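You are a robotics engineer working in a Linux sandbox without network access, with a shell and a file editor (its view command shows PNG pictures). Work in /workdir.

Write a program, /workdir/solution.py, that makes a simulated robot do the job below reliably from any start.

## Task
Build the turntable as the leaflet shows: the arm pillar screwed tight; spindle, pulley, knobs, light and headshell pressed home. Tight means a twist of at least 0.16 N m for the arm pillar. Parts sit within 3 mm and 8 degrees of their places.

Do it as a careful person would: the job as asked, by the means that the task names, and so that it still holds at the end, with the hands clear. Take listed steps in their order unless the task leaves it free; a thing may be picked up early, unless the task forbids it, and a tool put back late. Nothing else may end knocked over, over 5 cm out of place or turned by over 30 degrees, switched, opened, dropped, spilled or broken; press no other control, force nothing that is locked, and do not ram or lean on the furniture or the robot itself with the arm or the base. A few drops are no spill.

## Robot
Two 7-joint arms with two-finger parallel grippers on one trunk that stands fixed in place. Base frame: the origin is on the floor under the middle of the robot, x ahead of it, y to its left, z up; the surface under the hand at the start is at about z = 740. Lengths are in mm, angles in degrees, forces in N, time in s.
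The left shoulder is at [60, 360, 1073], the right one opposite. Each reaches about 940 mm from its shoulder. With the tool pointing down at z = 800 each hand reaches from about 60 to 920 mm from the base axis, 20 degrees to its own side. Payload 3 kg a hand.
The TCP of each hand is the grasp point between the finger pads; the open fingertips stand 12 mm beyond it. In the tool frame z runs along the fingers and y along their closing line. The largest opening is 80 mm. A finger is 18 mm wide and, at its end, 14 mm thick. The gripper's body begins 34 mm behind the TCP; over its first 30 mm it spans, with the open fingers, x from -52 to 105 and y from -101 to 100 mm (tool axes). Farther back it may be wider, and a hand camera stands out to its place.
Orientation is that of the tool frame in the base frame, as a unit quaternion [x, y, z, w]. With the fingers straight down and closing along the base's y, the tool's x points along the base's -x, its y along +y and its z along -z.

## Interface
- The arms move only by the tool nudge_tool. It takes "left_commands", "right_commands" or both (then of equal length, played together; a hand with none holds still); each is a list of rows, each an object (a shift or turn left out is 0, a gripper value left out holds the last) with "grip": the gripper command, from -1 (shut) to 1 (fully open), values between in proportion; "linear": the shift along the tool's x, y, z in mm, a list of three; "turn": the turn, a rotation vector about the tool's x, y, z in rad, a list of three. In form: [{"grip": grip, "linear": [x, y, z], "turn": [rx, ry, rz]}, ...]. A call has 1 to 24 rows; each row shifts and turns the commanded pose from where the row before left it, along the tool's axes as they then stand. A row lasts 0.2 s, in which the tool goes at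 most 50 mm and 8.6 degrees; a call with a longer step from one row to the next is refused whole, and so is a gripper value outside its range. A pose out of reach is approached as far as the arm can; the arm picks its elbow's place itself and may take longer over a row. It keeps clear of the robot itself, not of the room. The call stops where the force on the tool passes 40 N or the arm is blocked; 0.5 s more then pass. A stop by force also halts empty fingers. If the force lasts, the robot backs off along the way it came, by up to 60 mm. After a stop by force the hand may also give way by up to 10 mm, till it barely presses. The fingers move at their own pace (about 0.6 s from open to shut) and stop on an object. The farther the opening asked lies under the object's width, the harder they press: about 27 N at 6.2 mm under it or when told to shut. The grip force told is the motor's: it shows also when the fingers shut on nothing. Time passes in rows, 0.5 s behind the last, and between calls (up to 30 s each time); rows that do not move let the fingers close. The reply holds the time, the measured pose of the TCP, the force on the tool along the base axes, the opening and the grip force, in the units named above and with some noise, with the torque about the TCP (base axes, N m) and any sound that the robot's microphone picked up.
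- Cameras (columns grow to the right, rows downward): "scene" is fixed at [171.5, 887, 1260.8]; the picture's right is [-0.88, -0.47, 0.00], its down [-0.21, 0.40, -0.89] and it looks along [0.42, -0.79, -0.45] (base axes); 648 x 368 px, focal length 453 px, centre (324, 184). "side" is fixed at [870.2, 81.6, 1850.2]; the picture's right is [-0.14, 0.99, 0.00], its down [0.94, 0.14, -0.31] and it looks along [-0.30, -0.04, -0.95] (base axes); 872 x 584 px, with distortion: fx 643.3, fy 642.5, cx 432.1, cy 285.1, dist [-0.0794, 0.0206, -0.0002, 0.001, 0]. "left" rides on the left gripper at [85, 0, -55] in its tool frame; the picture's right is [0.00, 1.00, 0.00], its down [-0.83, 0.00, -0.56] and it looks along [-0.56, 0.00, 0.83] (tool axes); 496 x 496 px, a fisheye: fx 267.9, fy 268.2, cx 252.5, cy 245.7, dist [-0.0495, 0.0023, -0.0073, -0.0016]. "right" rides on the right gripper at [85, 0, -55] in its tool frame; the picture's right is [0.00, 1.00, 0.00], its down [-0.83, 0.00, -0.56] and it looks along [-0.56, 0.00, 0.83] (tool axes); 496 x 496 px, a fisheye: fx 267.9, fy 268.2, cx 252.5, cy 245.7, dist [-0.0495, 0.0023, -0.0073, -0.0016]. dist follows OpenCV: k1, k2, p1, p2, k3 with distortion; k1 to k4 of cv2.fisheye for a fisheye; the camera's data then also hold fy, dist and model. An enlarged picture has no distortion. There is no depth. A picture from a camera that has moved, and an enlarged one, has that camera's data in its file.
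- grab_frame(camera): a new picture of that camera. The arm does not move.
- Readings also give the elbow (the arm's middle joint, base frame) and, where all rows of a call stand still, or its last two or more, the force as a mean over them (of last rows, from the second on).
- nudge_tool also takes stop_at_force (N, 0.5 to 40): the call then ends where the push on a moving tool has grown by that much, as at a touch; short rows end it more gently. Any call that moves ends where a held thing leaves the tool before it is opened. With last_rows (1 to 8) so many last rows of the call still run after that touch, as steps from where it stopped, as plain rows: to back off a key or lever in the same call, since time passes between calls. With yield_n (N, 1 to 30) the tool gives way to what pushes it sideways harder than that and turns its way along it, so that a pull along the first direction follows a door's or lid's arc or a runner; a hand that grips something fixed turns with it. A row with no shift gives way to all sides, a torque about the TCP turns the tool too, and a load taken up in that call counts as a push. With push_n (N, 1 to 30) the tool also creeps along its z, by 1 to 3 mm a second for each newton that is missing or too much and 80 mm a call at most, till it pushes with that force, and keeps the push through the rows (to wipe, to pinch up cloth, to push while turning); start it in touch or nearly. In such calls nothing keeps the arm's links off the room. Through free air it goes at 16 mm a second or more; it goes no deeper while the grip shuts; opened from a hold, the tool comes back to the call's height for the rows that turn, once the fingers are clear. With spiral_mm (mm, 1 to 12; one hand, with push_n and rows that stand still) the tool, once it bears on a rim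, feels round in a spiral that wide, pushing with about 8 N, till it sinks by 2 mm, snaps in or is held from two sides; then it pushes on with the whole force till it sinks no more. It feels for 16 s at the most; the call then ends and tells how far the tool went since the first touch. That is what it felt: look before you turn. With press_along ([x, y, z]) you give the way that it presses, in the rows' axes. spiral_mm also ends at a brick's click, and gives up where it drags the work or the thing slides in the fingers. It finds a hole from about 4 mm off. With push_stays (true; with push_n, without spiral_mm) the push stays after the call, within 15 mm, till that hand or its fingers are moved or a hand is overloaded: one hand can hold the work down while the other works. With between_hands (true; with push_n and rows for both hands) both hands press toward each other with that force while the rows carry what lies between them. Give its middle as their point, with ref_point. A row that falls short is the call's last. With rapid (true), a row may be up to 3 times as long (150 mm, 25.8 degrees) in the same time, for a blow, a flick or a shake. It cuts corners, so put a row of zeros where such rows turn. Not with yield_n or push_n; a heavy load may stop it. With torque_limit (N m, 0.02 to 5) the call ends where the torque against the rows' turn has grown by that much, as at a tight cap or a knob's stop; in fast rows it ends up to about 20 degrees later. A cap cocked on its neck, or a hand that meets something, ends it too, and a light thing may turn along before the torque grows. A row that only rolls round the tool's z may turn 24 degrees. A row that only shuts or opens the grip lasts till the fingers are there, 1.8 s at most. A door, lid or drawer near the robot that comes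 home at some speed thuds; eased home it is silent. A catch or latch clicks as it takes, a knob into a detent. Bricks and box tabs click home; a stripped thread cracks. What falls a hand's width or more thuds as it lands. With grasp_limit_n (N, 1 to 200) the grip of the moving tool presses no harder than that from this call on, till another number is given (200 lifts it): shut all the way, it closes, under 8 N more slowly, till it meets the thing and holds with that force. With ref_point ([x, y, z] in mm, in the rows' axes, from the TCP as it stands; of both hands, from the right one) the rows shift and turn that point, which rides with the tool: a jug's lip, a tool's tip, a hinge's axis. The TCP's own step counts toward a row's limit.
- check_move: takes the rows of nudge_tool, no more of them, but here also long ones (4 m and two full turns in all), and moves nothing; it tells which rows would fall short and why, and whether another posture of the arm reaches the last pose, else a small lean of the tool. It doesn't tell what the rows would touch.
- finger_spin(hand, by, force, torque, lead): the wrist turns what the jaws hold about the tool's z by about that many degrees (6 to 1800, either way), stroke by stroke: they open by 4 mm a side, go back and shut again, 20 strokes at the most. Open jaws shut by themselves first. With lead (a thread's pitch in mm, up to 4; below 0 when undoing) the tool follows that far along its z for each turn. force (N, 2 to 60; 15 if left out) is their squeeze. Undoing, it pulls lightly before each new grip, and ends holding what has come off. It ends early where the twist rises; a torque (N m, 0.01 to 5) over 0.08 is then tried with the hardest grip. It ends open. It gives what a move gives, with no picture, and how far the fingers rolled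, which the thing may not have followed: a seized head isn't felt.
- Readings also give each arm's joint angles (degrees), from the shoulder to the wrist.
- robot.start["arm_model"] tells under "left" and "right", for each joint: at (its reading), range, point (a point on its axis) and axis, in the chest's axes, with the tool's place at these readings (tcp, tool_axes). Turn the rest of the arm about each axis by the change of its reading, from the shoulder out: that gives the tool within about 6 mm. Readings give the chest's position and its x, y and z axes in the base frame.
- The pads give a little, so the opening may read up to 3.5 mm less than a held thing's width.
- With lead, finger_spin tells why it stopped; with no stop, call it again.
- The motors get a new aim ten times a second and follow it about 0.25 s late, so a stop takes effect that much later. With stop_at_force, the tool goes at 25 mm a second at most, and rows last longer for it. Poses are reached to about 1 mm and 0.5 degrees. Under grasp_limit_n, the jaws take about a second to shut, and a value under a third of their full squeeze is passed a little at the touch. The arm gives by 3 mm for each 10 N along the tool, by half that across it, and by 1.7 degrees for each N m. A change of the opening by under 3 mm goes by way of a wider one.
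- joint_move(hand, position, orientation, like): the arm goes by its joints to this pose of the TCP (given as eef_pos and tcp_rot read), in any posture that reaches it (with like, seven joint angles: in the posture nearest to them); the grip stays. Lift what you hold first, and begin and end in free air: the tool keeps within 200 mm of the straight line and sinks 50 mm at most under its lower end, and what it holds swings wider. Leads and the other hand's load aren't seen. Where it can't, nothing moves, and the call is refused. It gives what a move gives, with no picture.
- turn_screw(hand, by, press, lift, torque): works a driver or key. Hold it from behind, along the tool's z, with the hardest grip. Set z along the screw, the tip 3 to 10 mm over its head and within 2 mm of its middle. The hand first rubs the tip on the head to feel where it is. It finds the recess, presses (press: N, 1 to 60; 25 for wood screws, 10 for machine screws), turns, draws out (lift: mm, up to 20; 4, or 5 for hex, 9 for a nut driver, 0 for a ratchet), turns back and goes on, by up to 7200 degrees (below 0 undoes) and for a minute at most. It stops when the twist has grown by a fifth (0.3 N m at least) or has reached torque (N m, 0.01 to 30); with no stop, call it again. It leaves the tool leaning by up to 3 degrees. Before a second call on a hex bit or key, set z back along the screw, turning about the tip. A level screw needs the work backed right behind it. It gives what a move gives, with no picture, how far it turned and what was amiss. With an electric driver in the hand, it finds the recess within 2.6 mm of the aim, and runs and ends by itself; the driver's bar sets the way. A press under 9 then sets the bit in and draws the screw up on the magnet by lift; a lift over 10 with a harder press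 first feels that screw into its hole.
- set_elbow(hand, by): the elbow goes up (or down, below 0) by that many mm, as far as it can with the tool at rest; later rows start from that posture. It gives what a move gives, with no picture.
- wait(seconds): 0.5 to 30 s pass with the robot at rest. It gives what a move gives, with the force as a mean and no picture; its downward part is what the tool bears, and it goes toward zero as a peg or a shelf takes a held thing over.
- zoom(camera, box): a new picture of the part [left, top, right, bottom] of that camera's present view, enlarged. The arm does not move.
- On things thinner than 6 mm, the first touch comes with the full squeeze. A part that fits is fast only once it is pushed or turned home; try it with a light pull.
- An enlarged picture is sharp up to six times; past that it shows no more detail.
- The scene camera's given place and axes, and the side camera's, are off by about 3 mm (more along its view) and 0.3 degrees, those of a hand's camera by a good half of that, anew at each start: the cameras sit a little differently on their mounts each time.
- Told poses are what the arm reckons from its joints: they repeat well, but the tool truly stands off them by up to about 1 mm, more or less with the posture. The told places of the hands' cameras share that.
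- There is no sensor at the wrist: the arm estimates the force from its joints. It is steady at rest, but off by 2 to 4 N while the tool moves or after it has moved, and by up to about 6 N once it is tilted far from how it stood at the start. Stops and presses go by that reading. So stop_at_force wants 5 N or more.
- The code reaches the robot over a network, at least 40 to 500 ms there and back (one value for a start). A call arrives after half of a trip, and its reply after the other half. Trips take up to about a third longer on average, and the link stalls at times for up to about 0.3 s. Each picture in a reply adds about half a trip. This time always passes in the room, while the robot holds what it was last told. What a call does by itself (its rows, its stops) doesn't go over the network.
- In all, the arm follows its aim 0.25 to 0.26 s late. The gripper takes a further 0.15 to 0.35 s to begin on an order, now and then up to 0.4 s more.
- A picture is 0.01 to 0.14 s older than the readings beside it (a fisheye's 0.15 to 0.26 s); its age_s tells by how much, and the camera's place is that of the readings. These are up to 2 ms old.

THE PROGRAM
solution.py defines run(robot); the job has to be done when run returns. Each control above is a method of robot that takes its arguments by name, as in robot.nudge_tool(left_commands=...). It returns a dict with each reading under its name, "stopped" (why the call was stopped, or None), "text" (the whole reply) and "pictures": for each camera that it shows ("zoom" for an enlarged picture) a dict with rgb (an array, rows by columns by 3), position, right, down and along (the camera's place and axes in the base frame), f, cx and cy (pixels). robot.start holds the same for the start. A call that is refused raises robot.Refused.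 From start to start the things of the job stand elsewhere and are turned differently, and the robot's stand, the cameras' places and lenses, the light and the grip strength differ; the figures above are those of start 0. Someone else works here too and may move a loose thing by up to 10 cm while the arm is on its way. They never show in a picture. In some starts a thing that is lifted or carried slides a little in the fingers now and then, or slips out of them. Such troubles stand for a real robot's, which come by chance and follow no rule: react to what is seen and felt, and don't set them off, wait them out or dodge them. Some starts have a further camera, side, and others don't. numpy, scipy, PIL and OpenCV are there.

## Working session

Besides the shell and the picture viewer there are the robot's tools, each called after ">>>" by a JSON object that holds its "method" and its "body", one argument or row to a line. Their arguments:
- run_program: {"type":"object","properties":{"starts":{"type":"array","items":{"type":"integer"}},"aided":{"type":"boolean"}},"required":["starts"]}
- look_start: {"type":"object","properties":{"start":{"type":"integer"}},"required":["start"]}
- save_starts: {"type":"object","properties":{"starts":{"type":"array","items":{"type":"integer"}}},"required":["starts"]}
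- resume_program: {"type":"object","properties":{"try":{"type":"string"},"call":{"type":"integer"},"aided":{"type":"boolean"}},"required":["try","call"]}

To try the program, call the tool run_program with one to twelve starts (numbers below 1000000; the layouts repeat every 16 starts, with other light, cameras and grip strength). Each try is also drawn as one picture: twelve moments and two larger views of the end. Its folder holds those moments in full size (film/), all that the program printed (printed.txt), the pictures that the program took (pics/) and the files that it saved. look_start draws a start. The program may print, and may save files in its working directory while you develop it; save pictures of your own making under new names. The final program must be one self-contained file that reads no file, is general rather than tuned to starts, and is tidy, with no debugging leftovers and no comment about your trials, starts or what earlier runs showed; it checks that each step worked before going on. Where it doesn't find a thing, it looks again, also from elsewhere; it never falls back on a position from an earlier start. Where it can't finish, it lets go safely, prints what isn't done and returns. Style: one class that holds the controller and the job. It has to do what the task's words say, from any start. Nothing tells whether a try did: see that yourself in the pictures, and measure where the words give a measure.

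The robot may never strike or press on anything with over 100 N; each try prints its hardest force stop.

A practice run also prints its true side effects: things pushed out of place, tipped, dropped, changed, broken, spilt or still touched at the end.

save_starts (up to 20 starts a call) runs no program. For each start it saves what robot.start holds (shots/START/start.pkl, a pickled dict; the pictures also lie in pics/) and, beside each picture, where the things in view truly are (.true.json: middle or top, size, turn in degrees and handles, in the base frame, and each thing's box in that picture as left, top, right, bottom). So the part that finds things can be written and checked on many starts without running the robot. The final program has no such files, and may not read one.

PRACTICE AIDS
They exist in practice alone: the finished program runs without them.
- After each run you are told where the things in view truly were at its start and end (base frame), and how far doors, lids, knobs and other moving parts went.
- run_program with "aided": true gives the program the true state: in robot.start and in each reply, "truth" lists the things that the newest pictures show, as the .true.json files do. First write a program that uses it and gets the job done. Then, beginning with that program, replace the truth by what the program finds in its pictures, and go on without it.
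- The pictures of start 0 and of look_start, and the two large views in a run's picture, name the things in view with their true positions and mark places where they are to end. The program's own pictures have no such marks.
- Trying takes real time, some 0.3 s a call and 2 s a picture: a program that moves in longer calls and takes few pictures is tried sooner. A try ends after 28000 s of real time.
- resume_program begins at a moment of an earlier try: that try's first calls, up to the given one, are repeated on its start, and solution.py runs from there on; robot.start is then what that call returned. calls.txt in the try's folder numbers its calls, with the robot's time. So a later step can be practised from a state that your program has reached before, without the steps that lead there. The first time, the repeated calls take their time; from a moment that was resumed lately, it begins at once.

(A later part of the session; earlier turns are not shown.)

```bash
cd /workdir && cat build.sh && wc -l dev/p*.py && cat dev/p0_head.py dev/p1_geom.py
```

```text
#!/bin/bash
cd /workdir; cat dev/p0_head.py dev/p1_geom.py dev/p2_vis.py dev/p2b_find.py dev/p3_models.py dev/p4_ctl.py dev/p5_find.py dev/p6_plan.py dev/p7_job.py "$@" > solution.py; python3 -c "
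import solution"
   15 dev/p0_head.py
  209 dev/p1_geom.py
  140 dev/p2_vis.py
   84 dev/p2b_find.py
  222 dev/p3_models.py
  212 dev/p4_ctl.py
  207 dev/p5_find.py
  193 dev/p5_old.py
  167 dev/p6_plan.py
  212 dev/p7_job.py
    4 dev/p8_run.py
   24 dev/plinth_ba.py
   17 dev/prof.py
   24 dev/prof2.py
 1730 total
import contextlib
import functools
import itertools
import math
import re
from operator import itemgetter
from types import SimpleNamespace as Data

import cv2
import numpy as np
from numpy.linalg import inv, norm
from scipy.ndimage import minimum_filter1d
from scipy.spatial import KDTree
from scipy.spatial.transform import Rotation


# ---------------------------------------------------------------- poses and solids

FINGERS_DOWN = np.diag([-1.0, 1.0, -1.0])
UP = np.array([0.0, 0.0, 1.0])
RAY_STEPS = np.r_[0.3:4:0.4, 4:30:1.2, 30:360:2.5]


def pose(position=(0, 0, 0), rotation=None):
    """A 4 x 4 pose from a position and a rotation matrix."""
    result = np.eye(4)
    result[:3, 3] = position
    if rotation is not None:
        result[:3, :3] = rotation
    return result


def turn(axis, degrees):
    """The rotation matrix of a turn about x, y or z."""
    return Rotation.from_euler(axis, degrees, degrees=True).as_matrix()


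def upright(x, y, z, yaw=0.0):
    return pose((x, y, z), turn("z", yaw))


def hand_pose(position, yaw, tilt=0.0, roll=0.0):
    """A hand whose camera looks along `yaw`, fingers down and then swung that way by `tilt`."""
    return pose(position, turn("z", yaw) @ turn("y", -tilt) @ turn("x", roll) @ FINGERS_DOWN)


def hand_angles(tool):
    """The yaw, tilt and roll of hand_pose."""
    return Rotation.from_matrix(tool[:3, :3] @ FINGERS_DOWN).as_euler("ZYX", degrees=True) * (1, -1, 1)


def shifted(where, offset):
    """The pose moved by an offset in the base frame."""
    return pose(where[:3, 3] + offset, where[:3, :3])


def spun(where, degrees):
    """The pose turned about the vertical through its own origin."""
    return pose(where[:3, 3], turn("z", degrees) @ where[:3, :3])


def gap(first, second):
    """The distance and the angle between two poses."""
    step = inv(first) @ second
    return norm(step[:3, 3]), math.degrees(Rotation.from_matrix(step[:3, :3]).magnitude())


def row(step):
    """A row of nudge_tool from a step in the tool's own axes."""
    return {"linear": step[:3, 3].tolist(), "turn": Rotation.from_matrix(step[:3, :3]).as_rotvec().tolist()}


def apply(where, points):
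    return np.asarray(points, float) @ where[:3, :3].T + where[:3, 3]


def yaw_of(where):
    return math.degrees(math.atan2(where[1, 0], where[0, 0]))


def lean_of(where):
    """The angle between a pose's z axis and the vertical."""
    return math.degrees(math.acos(np.clip(where[2, 2], -1, 1)))


def wrap(degrees):
    return (degrees + 180.0) % 360.0 - 180.0


def unit(vectors):
    return vectors / np.maximum(norm(vectors, axis=-1, keepdims=True), 1e-9)


def lathe(profile, at=(0, 0, 0), axis="z"):
    """A round solid from (radius, height) pairs; its axis runs along z or y through a point."""
    radius, height = np.array(profile, float).T
    frame = pose(at, turn("x", -90) if axis == "y" else None)
    return Data(kind="lathe", frame=frame, radius=radius, height=height + 1e-6 * np.arange(len(height)))


def ring(radius, at, axis="z"):
    """A circle drawn on a face, such as the mouth of a hole."""
    return lathe([(radius, 0)], at, axis)


def box(xs, ys, zs, rounding=0.0, axis="z"):
    """A block from its three spans; its four edges along z or y may be rounded."""
    low, high = np.array([xs, ys, zs], float).T
    frame = pose((low + high) / 2, turn("x", -90) if axis == "y" else None)
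    return Data(kind="box", frame=frame, half=np.abs((high - low) / 2 @ frame[:3, :3]), rounding=rounding)


def inside(solid, points, margin):
    """Which points lie deeper than the margin within a solid."""
    local = (points - solid.frame[:3, 3]) @ solid.frame[:3, :3]
    if solid.kind == "box":
        within = (np.abs(local) < solid.half - margin).all(-1)
        if solid.rounding:
            beyond = np.maximum(np.abs(local[..., :2]) - solid.half[:2] + solid.rounding, 0)
            within &= norm(beyond, axis=-1) < solid.rounding - margin
        return within
    radius = np.minimum(*(np.interp(local[..., 2] + step, solid.height, solid.radius, 0, 0)
                          for step in (-margin, margin)))
    return np.hypot(local[..., 0], local[..., 1]) < radius - margin


def solid_edges(solid, eye, spacing):
    """Points and tangents along the creases of a solid and its outline as seen from the eye."""
    points, tangents = [np.zeros((0, 3))], [np.zeros((0, 3))]
    eye = apply(inv(solid.frame), eye)

    def line(start, end):
        length = norm(end - start)
        if length > 2:
            count = max(2, int((length - 1.5) / spacing))
            points.append(start + np.outer(np.linspace(0.75, length - 0.75, count) / length, end - start))
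            tangents.append(np.tile((end - start) / length, (count, 1)))

    def arc(middle, radius, first, span):
        count = math.ceil(span * max(radius / spacing, 2))
        angle = first + span * (np.arange(count) + 0.5) / count
        points.append(middle + radius * np.c_[np.cos(angle), np.sin(angle), 0 * angle])
        tangents.append(np.c_[-np.sin(angle), np.cos(angle), 0 * angle])

    def grazing(middle, reach):
        x, y = (eye - middle)[:2]
        if abs(reach) >= math.hypot(x, y):
            return []
        angles = math.atan2(y, x) + np.array([-1, 1]) * math.acos(reach / math.hypot(x, y))
        return np.c_[np.cos(angles), np.sin(angles), (0, 0)]

    if solid.kind == "box":
        radius, up = solid.rounding, solid.half * (0, 0, 1)
        signs = np.array([(1, 1, 0), (-1, 1, 0), (-1, -1, 0), (1, -1, 0), (1, 1, 0)])
        corners = signs * (solid.half - radius)
        for index, (corner, following) in enumerate(zip(corners, corners[1:])):
            for end in (up, -up):
                out = end + radius * (signs[index] + signs[index + 1]) / 2
                line(corner + out, following + out)
                if radius:
                    arc(corner + end, radius, index * np.pi / 2, np.pi / 2)
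            for out in grazing(corner, radius) if radius else signs[[index]]:
                if (out * signs[index] >= 0).all():
                    line(corner + radius * out - up, corner + radius * out + up)
    else:
        for radius, height in zip(solid.radius, solid.height):
            arc((0, 0, height), radius, 0, 2 * np.pi)
        for r0, r1, z0, z1 in zip(solid.radius, solid.radius[1:], solid.height, solid.height[1:]):
            if z1 - z0 > 2:
                for out in grazing(0, r0 + (r1 - r0) * (eye[2] - z0) / (z1 - z0)):
                    line(r0 * out + (0, 0, z0), r1 * out + (0, 0, z1))
    return apply(solid.frame, np.vstack(points)), np.vstack(tangents) @ solid.frame[:3, :3].T


def moved(shape, where):
    """A list of solids carried to a pose."""
    return [Data(**{**vars(solid), "frame": where @ solid.frame}) for solid in shape]


def hidden(points, eye, shape):
    """Which points have a solid between them and the eye."""
    result = np.zeros(len(points), bool)
    ways, lengths = unit(eye - points), norm(eye - points, axis=1)
    for solid in shape:
        if solid.kind == "box":
            middle, radius = solid.frame[:3, 3], norm(solid.half)
        elif len(solid.radius) > 1:
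            middle = apply(solid.frame, (0, 0, (solid.height[0] + solid.height[-1]) / 2))
            radius = math.hypot(solid.radius.max(), np.ptp(solid.height) / 2)
        else:
            continue
        nearest = ((middle - points) * ways).sum(1)
        near = np.flatnonzero(~result & (norm(points + ways * nearest[:, None] - middle, axis=1) < radius))
        first = np.maximum(nearest[near] - radius, 0)
        steps = np.minimum(first[:, None] + RAY_STEPS[RAY_STEPS < 2 * radius], lengths[near, None])
        result[near] = inside(solid, points[near, None] + ways[near, None] * steps[..., None], 0.08).any(1)
    return result


def clearance(blocks, points):
    """The least distance from a cloud of points to some blocks."""
    gaps = [norm(np.maximum(np.abs((points - b.frame[:3, 3]) @ b.frame[:3, :3]) - b.half, 0), axis=1) for b in blocks]
    return np.min(gaps, initial=999.0)


def skin(shape, spacing):
    """A cloud of points over the surfaces of a shape."""
    clouds = []
    for solid in shape:
        if solid.kind == "box":
            grid = np.meshgrid(*(np.linspace(-h, h, 2 + int(2 * h / spacing)) for h in solid.half))
            local = np.stack(grid, -1).reshape(-1, 3)
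            local = local[(np.abs(local) > solid.half - 1e-6).any(1)]
        elif len(solid.radius) > 1:
            corners = np.c_[np.r_[0, solid.radius, 0], np.r_[solid.height[0], solid.height, solid.height[-1]]]
            profile = np.vstack([np.linspace(a, b, 2 + int(norm(b - a) / spacing))[1:]
                                 for a, b in zip(corners, corners[1:])])
            local = np.array([(r * math.cos(a), r * math.sin(a), z) for r, z in profile
                              for a in np.linspace(0, 2 * np.pi, 8 + int(6 * r / spacing), endpoint=False)])
        else:
            continue
        clouds.append(apply(solid.frame, local))
    return np.vstack(clouds)
```

```bash
cd /workdir && cat dev/p3_models.py
```

```text
# ---------------------------------------------------------------- the kit (mm)

def peg(radius, height, at):
    return lathe([(radius, 0), (radius, height - 1), (radius - 1, height)], (*at, 0))


PLINTH_HEIGHT, HOLDER_HEIGHT = 44.1, 20.0
PLINTH = [box((-140, 140), (-105, 105), (-PLINTH_HEIGHT, 0), 10),
          ring(5.28, (-40, 8, 0)), ring(3.28, (20, -89, 0)), box((94.7, 105.3), (-19.3, -14.7), (0, 0)),
          peg(2, 12, (-83.2, 33.2)), peg(3, 14.7, (-69, 58.3)), peg(3, 12.7, (-120, -79)),
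          peg(3, 12.7, (62, -81)), peg(4, 11.8, (100, 58)),
          *(ring(2.6, (x, y, 1.2)) for x, y in ((-128, 93), (128, 93), (128, -93), (-85, -96)))]
HOLDER = [box((-55, 55), (-100, 100), (-HOLDER_HEIGHT, 0), 4), ring(3.7, (-30, -70, 0)), ring(5.75, (-30, 70, 0))]
LEAFLET_SLOPE = pose((0, 0, 5), turn("x", 60))
LEAFLET = moved([box((-212, 212), (0, 301), (0, 0))], LEAFLET_SLOPE)
LEAFLET_BOARD = moved([box((-212, 212), (0, 301), (-5, -1))], LEAFLET_SLOPE)
KNOB = [lathe([(9.37, 0), (9.43, 12.9), (9.37, 16.5), (7.89, 18)]), ring(3.3, (0, 0, 0))]


def part(shape, seat, entry, grasp, width, fit="loose", way=(0, 0, -1), turns=None, spins=(90,), rises=(0, 3), span=0):
    """One part of the kit.

    seat: its place on the plinth. entry, way: how far and in which direction it slides to get there.
    grasp, width: where the pads hold it and how far apart. fit: loose, press or screw.
    turns: the turns about its upright axis that look alike; None for a round part.
    spins, rises: from which sides and how much higher it can be held. span: its width above the grasp, if greater.
    """
    cloud, way = skin(shape, 3.0), np.array(way, float)
    lead = cloud[cloud @ way > (cloud @ way).max() - 0.1]
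    return Data(shape=shape, seat=pose(seat), entry=entry, way=way, grasp=np.array(grasp, float), width=width,
                fit=fit, turns=turns, spins=spins, rises=rises, opening=max(width, span) + 10, cloud=cloud,
                mouth=seat + (lead.min(0) + lead.max(0)) / 2 - entry * way, spacing=len(cloud) ** 0.5 / 25)


PARTS = {
    "motor pulley": part([lathe([(8.03, 0), (8.03, 11.6), (8.03, 13.8), (7.05, 14.8)]), ring(2.3, (0, 0, 0))],
                         (-83.2, 33.2, 0), 12, (0, 0, 13.5), 16, "press"),
    "idler wheel": part([lathe([(8.38, 0), (8.38, 3.8), (19.65, 3.8), (19.65, 10.6), (18.68, 11.67), (8.38, 11.67),
                                (8.38, 15)]), ring(3.25, (0, 0, 15.25))], (-69, 58.3, 0), 14.7, (0, 0, 13.5), 39),
    "spindle": part([lathe([(4, 0), (5, 1), (5, 16), (11, 16), (11, 27.8), (3.6, 27.8), (3.6, 70.5), (2.05, 72)])],
                    (-40, 8, -16), 16, (0, 0, 43), 7.5, "press", rises=(0, 8, 16)),
    "stylus light": part([lathe([(2.2, 0), (3, 0.8), (3, 11), (7, 11), (7, 41.3), (7, 47.4), (7, 49.8), (5.8, 51)])],
                         (20, -89, -11), 11, (0, 0, 34), 14, "press", rises=(0, 10)),
    "pitch knob": part(KNOB, (62, -81, 0), 12.7, (0, 0, 14.5), 18.7, "press"),
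    "volume knob": part(KNOB, (-120, -79, 0), 12.7, (0, 0, 14.5), 18.7, "press"),
    "arm pillar": part([lathe([(14.7, 0), (14.83, 15.5), (9, 15.7), (9, 33.7), (4, 34), (4, 50.5), (2.5, 52)]),
                        ring(4.2, (0, 0, 0))], (100, 58, 0), 11.8, (0, 0, 20), 29.7, "screw"),
    "arm rest": part([box((-5, 5), (-2, 2), (0, 12)), box((-9, 9), (-7, 7), (12, 26), 1.2),
                      box((-3.9, 3.9), (-3.9, 3.9), (26, 52.2)), box((-8.4, 8.4), (-4.8, 4.8), (52.2, 56.2)),
                      box((-8.4, -4.5), (-4.8, 4.8), (56.2, 65.3)), box((4.5, 8.4), (-4.8, 4.8), (56.2, 65.3))],
                     (100, -17, -12), 12, (0, 0, 41), 8, turns=(0, 180), spins=(90, 0), span=17),
    "platter": part([lathe([(82.5, 0), (82.5, 22.4), (79.9, 22.4), (79.9, 24.2), (18.5, 24.2), (18.5, 40)]),
                     ring(71.3, (0, 0, 24.2)), ring(45.6, (0, 0, 24.2)), ring(4.3, (0, 0, 40))],
                    (-40, 8, 3), 53, (0, 0, 37.5), 37),
    "record weight": part([lathe([(22.8, 0), (22.64, 6), (15.75, 6), (15.75, 20), (13.8, 22)]), ring(4, (0, 0, 0))],
                          (-40, 8, 43), 13, (0, 0, 19.5), 31.4),
    "tonearm": part([lathe([(12, 0), (12, 18.7), (12, 23), (9, 26)]),
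                     lathe([(6.4, -105), (6.4, -94.2), (6.4, -91), (4, -91), (4, 43), (3, 44)], (0, 0, 14), "y")],
                    (100, 58, 34), 18, (0, 0, 15), 24, turns=(0,), spins=(90, -90)),
    "headshell": part([box((-7.6, 7.6), (-20, 8.8), (0, 5.9), 1), box((-8.1, 8.1), (-19.1, 8), (5.9, 15.1)),
                       box((-8.9, 8.9), (-23.3, 9.8), (15.1, 18.8), 1),
                       lathe([(6, 7), (6, 14.5), (3, 14.5), (3, 22.8), (2.2, 23.6)], (0, 0, 14.9), "y"),
                       ring(2.1, (-5.6, -5.8, 19)), ring(2.1, (5.6, -5.8, 19))],
                      (100, -61.5, 33.1), 9, (0, -5, 15.5), 18, "press", (0, 1, 0), (0,), (90, -90)),
    "counterweight": part([box((-11, 11), (-8.8, 8.8), (0, 22), 3, "y"),
                           ring(4.3, (0, -8.8, 11), "y"), ring(4.3, (0, 8.8, 11), "y")],
                          (100, 86, 37), 25, (0, 0, 14), 22, "loose", (0, -1, 0), (0, 180)),
}
SHAPES = {"plinth": PLINTH, "holder": HOLDER, "leaflet": LEAFLET, **{n: p.shape for n, p in PARTS.items()}}
CLOUDS = {"plinth": skin(PLINTH, 6), "holder": skin(HOLDER, 6), "leaflet": skin(LEAFLET, 8),
          **{n: p.cloud for n, p in PARTS.items()}}
LEAFLET_STAND = np.vstack([CLOUDS["leaflet"], [(x, y, z) for x in (-212, 212) for y in range(0, 200, 8)
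                                               for z in range(0, min(5 + 7 * y // 4, 266), 8)]])
IN_HOLDER = {"arm rest": pose((-30, 0, -12)), "tonearm": pose((30, 39.5, 0))}
SLENDER = ("spindle", "stylus light", "arm rest")
LEVEL_FACES = {"plinth": 0.0, "holder": 0.0, "platter": 24.2}

# Typical log brightness, redness and blueness.
GOLD, STEEL, BLACK = (4.2, 0.29, -0.79), (4.55, 0.11, -0.2), (3.7, 0.06, -0.08)
COLOURS = {"plinth": (4.4, -0.47, -0.03), "holder": (4.55, 0.2, -0.33), "leaflet": (4.65, 0.04, -0.09),
           "motor pulley": GOLD, "idler wheel": (4.25, 0.62, -0.2), "spindle": STEEL, "stylus light": STEEL,
           "pitch knob": (4.2, 0.9, -0.2), "volume knob": (5.0, 0.07, -0.1), "arm pillar": BLACK, "arm rest": BLACK,
           "platter": (4.18, 0.06, -0.06), "record weight": GOLD, "tonearm": STEEL, "headshell": (4.55, 0.53, -0.56),
           "counterweight": (4.4, 0.05, -0.08)}
COLOUR_SPREAD = (0.5, 0.2, 0.3)


def bounds(name, where):
    """The middle of a thing at a pose and the radius of a ball round it."""
    low, high = CLOUDS[name].min(0), CLOUDS[name].max(0)
    return apply(where, (low + high) / 2), norm(high - low) / 2


def lying(where):
    """Whether a part at a pose is neither upright nor upside down."""
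    return 20 < lean_of(where) < 160


def look_alikes(name, where):
    """The poses of a part that look the same as one, as far as a hand can make use of them."""
    if lying(where):
        return [where]
    return where @ np.array([upright(0, 0, 0, angle) for angle in PARTS[name].turns or range(0, 360, 8)])


def laid(name, rotation):
    """The pose at which a part so turned has its middle over the origin and its lowest point at its height."""
    x, y, _ = rotation @ bounds(name, np.eye(4))[0]
    return pose((-x, -y, -(CLOUDS[name] @ rotation[2]).min()), rotation)


@functools.cache
def resting_poses(name):
    """The poses in which a part stays put on a level face, the upright one first."""
    part, rotations = PARTS[name], [np.eye(3)]
    grid = np.random.default_rng(0).uniform(part.cloud.min(0), part.cloud.max(0), (40000, 3))
    centre = grid[np.any([inside(solid, grid, 0) for solid in part.shape], axis=0)].mean(0)
    for axis in "xy" if part.turns else "y":
        turned = [turn(axis, angle) for angle in range(360)]
        heights = np.array([((centre - part.cloud) @ rotation[2]).max() for rotation in turned])
        steady = (heights == minimum_filter1d(heights, 25, mode="wrap")) & (heights < 2.4 * heights.min())
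        rotations += [turned[angle] for angle in np.flatnonzero(steady) if (part.turns or angle <= 180)
                      and all(turned[angle][2] @ other[2] < 0.998 for other in rotations)]
    return [laid(name, rotation) for rotation in rotations]


# ---------------------------------------------------------------- the hands (mm, tool frame)

TABLE, OVERHEAD = 740.0, 1035.0
SLIDING = (0.2, 0.2, 3.0, 0.3, 3.0, 0.3)
STIFFNESS, TWIST = 2.5, 0.26
SIDES, OTHER = {"left": 1, "right": -1}, {"left": "right", "right": "left"}
TABLE_AREA = np.array([(200, -640), (1130, 760)])
SURVEY = {"left": np.array([(380, 400), (380, 130), (630, 130), (880, 130), (880, 400), (880, 700), (630, 400)]),
          "right": np.array([(380, -360), (380, -130), (630, -130), (880, -130), (880, -360), (630, -360)])}
CAMERA_AT = np.array([85.0, 0.0, -55.0])
CAMERA_ALONG = unit(np.array([-85.0, 0.0, 125.0]))
CAMERA_AXES = np.array([(0, 1, 0), np.cross(CAMERA_ALONG, (0, 1, 0)), CAMERA_ALONG])
PALM = box((-24, 32), (-101, 101), (-110, -34))
HOUSING = [PALM, box((-53, -24), (-16, 16), (-110, -44)), box((32, 106), (-17, 17), (-110, -49)),
           box((-62, 62), (-62, 62), (-290, -110))]
HOUSING_CORNERS = skin(HOUSING, 999)
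FINGERTIPS = np.array([(x, y, 12) for x in (-9, 9) for y in (-25, 25)])


def fingers(opening):
    """The blocks that make up both fingers at an opening."""
    return [box(xs, sorted(side * (opening / 2 + np.array(ys))), zs) for side in (-1, 1) for xs, ys, zs in (
        ((-9, 9), (0, 14.5), (-6, 12)), ((-10, 10), (8, 21), (-17, -6)), ((-11, 11), (0, 27), (-34, -26)),
        ((-11, 11), (14, 27), (-26, -17)))]


def pad_edges(opening):
    """The sharp edges of both pads as the hand's own camera sees them."""
    lines = []
    for side in (-1, 1):
        inner, joint, outer = side * (opening / 2 + np.array([0.5, 8.24, 9.34]))
        across = sorted((inner, outer))
        lines += [box((8.72, 8.72), (outer, outer), (-6, 7.5)), box((-8.72, 8.72), (joint, joint), (-6, -6)),
                  box((-8.72, -8.72), across, (-6, -6)), box((8.72, 8.72), across, (8.89, 8.89))]
    return lines


def hand_clearance(tool, opening, cloud):
    """The least distances from a cloud of points to the housing and to the fingers of a hand."""
    local = apply(inv(tool), cloud)
    local = local[(np.abs(local[:, :2]) < 130).all(1) & (local[:, 2] < 30)]
    by_fingers = (np.abs(local[:, :2]) < (30, 90)).all(1) & (local[:, 2] < 10.5)
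    return clearance(HOUSING, local), clearance(fingers(opening), local[by_fingers])


def letting_go(name, grasp):
    """The opening at which a hand comes clear of a part."""
    return max(PARTS[name].opening, grasp.width + 10)


@functools.cache
def grasps(name, steepest):
    """The ways to hold an upright part, the plainest first.

    hold is the hand's pose in the part's frame. A squat round part may also be taken with the hand to one side
    of it (take) and opened wider, so that the closing fingers draw it away from what stands beside it.
    """
    part, found = PARTS[name], []
    room = 0 if part.turns or name in SLENDER else min(18, 40 - part.opening / 2)
    manners = {(0, 14, 0), (0, 0, 2)} | {(aside, 2 * room, 2 + 0.7 * room) for aside in (room, -room)}
    for tilt, spin, rise, short in itertools.product(range(-steepest, steepest + 1, 5), part.spins, part.rises, (0, 5)):
        dip = (12 - short) * math.cos(math.radians(tilt)) + 9 * math.sin(math.radians(abs(tilt))) - 12
        hold = hand_pose(part.grasp + UP * (rise + max(dip, 0)), spin, tilt) @ pose((0, 0, -short))
        if (abs(tilt) >= 30 or not short) and clearance(HOUSING, apply(inv(hold), part.cloud)) > 1.5:
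            found += [Data(hold=hold, take=hold @ pose((0, aside, 0)), width=part.width, opening=part.opening + wider,
                           cost=(tilt / 10) ** 2 + abs(tilt) / 5 + rise / 3 + short + cost)
                      for aside, wider, cost in sorted(manners)]
    return sorted(found, key=lambda grasp: grasp.cost)


def low_grasps(name, where):
    """The ways to hold a toppled part with the fingertips clear of what it lies on, the firmest first."""
    points, found = apply(where, skin(PARTS[name].shape, 1.0)), []
    middle, floor = points.mean(0), points[:, 2].min()
    for side in (s * where[:3, axis] for axis in (0, 1) for s in (1, -1) if abs(where[2, axis]) < 0.2):
        heading = math.degrees(math.atan2(-side[0], side[1]))
        ahead = turn("z", heading)[:, 0]
        span = (points - middle) @ ahead
        for tilt, along, lift in itertools.product(range(-55, 31, 5), np.arange(span.min(), span.max(), 3), (0, 4, 9)):
            tool = hand_pose(middle + along * ahead, heading, tilt)
            tool[2, 3] += floor + 1.5 + lift - apply(tool, FINGERTIPS)[:, 2].min()
            local = apply(inv(tool), points)
            off_pad = np.maximum(np.abs(local[:, 0]), np.abs(local[:, 2] - 3))
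            between, beside = local[off_pad < 7.5], local[off_pad < 10.5, 1]
            if not len(between) or not np.ptp(beside) - 0.4 < np.ptp(between[:, 1]) < 62:
                continue
            low, high = between[:, 1].min(), between[:, 1].max()
            touch = min(norm(np.ptp(between[np.abs(between[:, 1] - y) < 0.25], axis=0)) for y in (low, high))
            tool, local = tool @ pose((0, (low + high) / 2, 0)), local - (0, (low + high) / 2, 0)
            if touch > 3.5 and clearance(HOUSING, local[::5]) > 2 and clearance(fingers(high - low)[1::4], local) > 1:
                hold = inv(where) @ tool
                found.append(Data(hold=hold, take=hold, width=high - low, opening=high - low + 14,
                                  cost=40 / min(touch, 12) + abs(along) / 10 + abs(tilt) / 20))
    return sorted(found, key=lambda grasp: grasp.cost)
```

```bash
cd /workdir && cat dev/p6_plan.py
```

```text
    # ------------------------------------------------------------ planning

    def pose_cost(self, hand, tool, opening, cloud):
        """How awkward a pose is; infinite where it is out of reach or the hand would touch something."""
        if apply(tool, HOUSING_CORNERS)[:, 2].min() < TABLE + 5 or apply(tool, FINGERTIPS)[:, 2].min() < TABLE - 2:
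            return math.inf
        stretch, wrist = self.stretch(hand, tool), self.wrist_turn(hand, tool)
        if not 235 < stretch < 716 or abs(wrist) > 158:
            return math.inf
        housing, tips = hand_clearance(tool, opening, cloud)
        if housing < 3.5 or tips < 1.0:
            return math.inf
        failures = sum(distance < 120 and angle < 20 for distance, angle in (gap(tool, a) for a in self.awkward))
        return ((wrist / 110) ** 4 + 0.3 * ((wrist - 30) / 90) ** 2 + (max(stretch - 670, 280 - stretch, 0) / 20) ** 2
                + (14 / min(housing, 25)) ** 2 + (4 / min(tips, 15)) ** 2 + 5 * failures)

    def plan(self, name, start, goals, holds):
        """The handiest way to bring a part to one of some poses with one grasp; it costs infinity if there is none."""
        cloud, best = np.vstack([self.cloud(name), self.leaflet_cloud()]), Data(cost=math.inf)
        starts = look_alikes(name, start)
        at_start, at_goal = (cloud[norm(cloud - where[:3, 3], axis=1) < 380] for where in (start, goals[0]))
        for grasp, hand in itertools.product(holds, SIDES):
            if grasp.cost < best.cost:
                take, source = min(((self.pose_cost(hand, p @ grasp.take, grasp.opening, at_start), p)
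                                    for p in starts), key=itemgetter(0))
                if grasp.cost + take < best.cost:
                    put, target = min(((self.pose_cost(hand, p @ grasp.hold, letting_go(name, grasp), at_goal), p)
                                       for p in goals), key=itemgetter(0))
                    if grasp.cost + take + put < best.cost:
                        best = Data(hand=hand, grasp=grasp, source=source, target=target, cost=grasp.cost + take + put)
        return best

    def free_spots(self, name):
        """Free places on the table at which a part can be put down to be taken anew, the handiest first."""
        table = cv2.convexHull(np.array(self.table_points, np.float32))
        others = KDTree(np.vstack([self.cloud(name), self.leaflet_cloud()])[:, :2])
        spots = np.array([spot for spot in itertools.product(range(380, 800, 20), range(-400, 520, 20))
                          if cv2.pointPolygonTest(table, spot, True) >= -20])
        room = others.query(spots)[0] - bounds(name, np.eye(4))[1]
        merit = np.minimum(room, 110) - norm(spots - (560, 0), axis=1) / 10
        chosen = []
        for spot in spots[np.argsort(-merit)][room[np.argsort(-merit)] > 25]:
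            if all(norm(spot - other) > 70 for other in chosen):
                chosen.append(spot)
        return [upright(*spot, TABLE) for spot in chosen[:6]]

    def next_leg(self, name):
        """The plan that takes a part to its seat, or else to a place from which it can go on; and which of the two."""
        part, start = PARTS[name], self.place[name]
        seats = look_alikes(name, self.place["plinth"] @ part.seat)
        if lean_of(start) > 20:
            return self.righting_leg(name, seats)
        best, final = self.plan(name, start, seats, grasps(name, 0 if part.fit == "screw" else 60)), True
        if best.cost > (60 if name in SLENDER else 20) and not self.near_seat(name, start):
            least = best.cost - 8
            yaws = range(0, 360 // len(part.turns), 45) if part.turns else (0,)
            spots = [spun(spot, yaw) for spot in self.free_spots(name) for yaw in yaws]
            onward = [(self.plan(name, spot, seats, grasps(name, 0)).cost, spot) for spot in spots]
            for cost, spot in sorted(onward, key=itemgetter(0))[:6]:
                leg = self.plan(name, start, look_alikes(name, spot), grasps(name, 60)) if cost < least else best
                if leg.cost + cost < least:
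                    best, least, final = leg, leg.cost + cost, False
        return best, final

    def righting_leg(self, name, seats):
        """For a toppled part: a slender one goes straight to its seat, a squat one is tipped up on the table.

        Where there is no room for that, it is first laid on a free spot with its foot away from the robot.
        """
        start = self.place[name]
        holds, lean, spots = low_grasps(name, start), lean_of(start), self.free_spots(name)
        axis = unit(np.cross(start[2, :3], UP)) if lying(start) else np.array([0.0, 1.0, 0.0])
        best = self.plan(name, start, seats, holds) if name in SLENDER else Data(cost=math.inf)
        if best.cost < 80:
            return best, True
        for spot, swing in itertools.product(spots[:3], () if name in SLENDER else (80, 72, 64)):
            tipped = laid(name, Rotation.from_rotvec(axis * max(lean - swing, 0), degrees=True).as_matrix())
            best = self.plan(name, start, [spun(spot, yaw) @ tipped for yaw in range(0, 360, 20)], holds)
            if best.cost < 25:
                return best, False
        foot = math.degrees(math.atan2(-start[1, 2], -start[0, 2]))
        goals = [[spot @ laid(name, turn("z", yaw - foot) @ start[:3, :3]) for yaw in (0, -30, 30)] for spot in spots
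                 if norm(spot[:2, 3] - start[:2, 3]) > 60]
        return min((self.plan(name, start, poses, holds[::3]) for poses in goals[:3]),
                   key=lambda leg: leg.cost, default=best), False

    def near_seat(self, name, where):
        """Whether a part at a pose is already on its way into its seat."""
        part = PARTS[name]
        off = apply(inv(self.place["plinth"]), where[:3, 3]) - part.seat[:3, 3]
        return -part.entry + 2 < off @ part.way < 4 and norm(np.cross(off, part.way)) < 3.5

    def standpoints(self, point, distance):
        """A hand and two poses from which its camera sees a point from different sides."""
        cloud, options = np.vstack([self.cloud(), self.leaflet_cloud()]), []
        blinds = self.solids() + [solid for where in self.leaflets for solid in moved(LEAFLET_BOARD, where)]
        for hand, yaw, tilt, far in itertools.product(SIDES, range(0, 360, 20), (-20, 0, 15), (0, 50)):
            tool = hand_pose(point, yaw, tilt) @ pose(-CAMERA_AT - (distance + far) * CAMERA_ALONG)
            covered = hidden(point[None] + UP * 3, apply(tool, CAMERA_AT), blinds)[0]
            cost = self.pose_cost(hand, tool @ pose((0, 0, 15)), 80, cloud) + 20 * covered + abs(tilt) / 10 + far / 10
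            options.append((cost, hand, yaw, tool))
        cost, hand, yaw, first = min(options, key=itemgetter(0))
        if cost == math.inf:
            raise Setback("a spot cannot be looked at")
        others = [(cost + 10 * (abs(wrap(way - yaw)) < 70), tool) for cost, side, way, tool in options if side == hand]
        return hand, [first, min(others, key=itemgetter(0))[1]]

    def safe_height(self, hand, poses):
        """The height of the TCP at which a hand and its load pass over all but the leaflets along some poses."""
        cloud, height = self.cloud(), TABLE
        aside = KDTree([p[:2, 3] for p in poses]).query(cloud[:, :2])[0]
        for points in (np.vstack([self.load(hand), (0, 55, 15), (0, -55, 15)]), HOUSING_CORNERS):
            width = min(norm(points, axis=1).max(), 125) + 20
            drop = max(-(points @ p[2, :3]).min() for p in poses)
            height = max(height, cloud[aside < width, 2].max(initial=TABLE) + drop + 18)
        return height

    def way_over(self, hand, goal):
        """A route that rises, crosses over everything, round the leaflets if need be, and comes down to a pose."""
        start, leaflets, load = self.tool(hand), self.leaflet_cloud(), self.load(hand)[::7]
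        tree = KDTree(leaflets)
        for front in (math.inf, 720, 640, 560):
            corners = [start, *(shifted(p, (front - p[0, 3], 0, 0)) for p in (start, goal) if p[0, 3] > front), goal]
            height = max(self.safe_height(hand, self.path(hand, corners[1:], 20)), start[2, 3], goal[2, 3])
            route = [shifted(p, UP * (height - p[2, 3])) for p in corners]
            room = [min(*hand_clearance(p, self.opening(hand), leaflets), tree.query(apply(p, load))[0].min(initial=99))
                    for p in self.path(hand, route, 20)]
            if min(room) >= min(room[0], room[-1], 15) - 1:
                return route + [goal]
        height = max(OVERHEAD + load[:, 2].max(initial=0), start[2, 3], goal[2, 3])
        return [shifted(p, UP * (height - p[2, 3])) for p in (start, goal)] + [goal]

    def travel(self, hand, goal):
        self.move(hand, *self.way_over(hand, goal), pace=20 if self.holds(hand) else 45)

    def park(self, hand):
        """Take a hand out of the way, and bring an empty arm's elbow back up."""
        goal = hand_pose((380, 540 * SIDES[hand], OVERHEAD), 0)
        try:
            if max(gap(self.tool(hand), goal)) > 20:
                self.travel(hand, goal)
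        finally:
            if self.askew(hand) and not self.holds(hand) and self.tool(hand)[2, 3] > OVERHEAD - 20:
                self.call("joint_move", hand=hand, position=goal[:3, 3].tolist(), like=list(self.posture[hand]),
                          orientation=Rotation.from_matrix(goal[:3, :3]).as_quat().tolist())

    def make_ready(self, hand):
        """Give a hand room to work."""
        self.park(OTHER[hand])
        if self.askew(hand) and not self.holds(hand):
            self.park(hand)

    def viewpoint(self, hand, above, point):
        """A pose near `above` from which the held part and the fingers hide least of what lies round a point."""
        marks = apply(self.place["plinth"], skin(self.assembly()[1:], 2.5))
        marks = np.vstack([marks[norm(marks - point, axis=1) < 9], point])
        blinds = fingers(self.opening(hand)) + moved(SHAPES[self.held.name], self.held.pose)
        heading, options = turn("z", hand_angles(above)[0]), []
        cloud = np.vstack([self.cloud(), self.leaflet_cloud()])
        for offset in itertools.product((0, 30, 60, 120), (0, -28, 28), (0, 30)):
            tool = shifted(above, heading @ offset)
            if not any(offset) or (self.pose_cost(hand, tool, 0, cloud) < math.inf
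                                   and KDTree(cloud).query(apply(tool, self.load(hand)[::7]))[0].min() > 10):
                lost = hidden(marks, apply(tool, CAMERA_AT), moved(blinds, tool)).mean()
                options.append((lost + norm(offset) / 300, tool))
        return min(options, key=itemgetter(0))[1]
```

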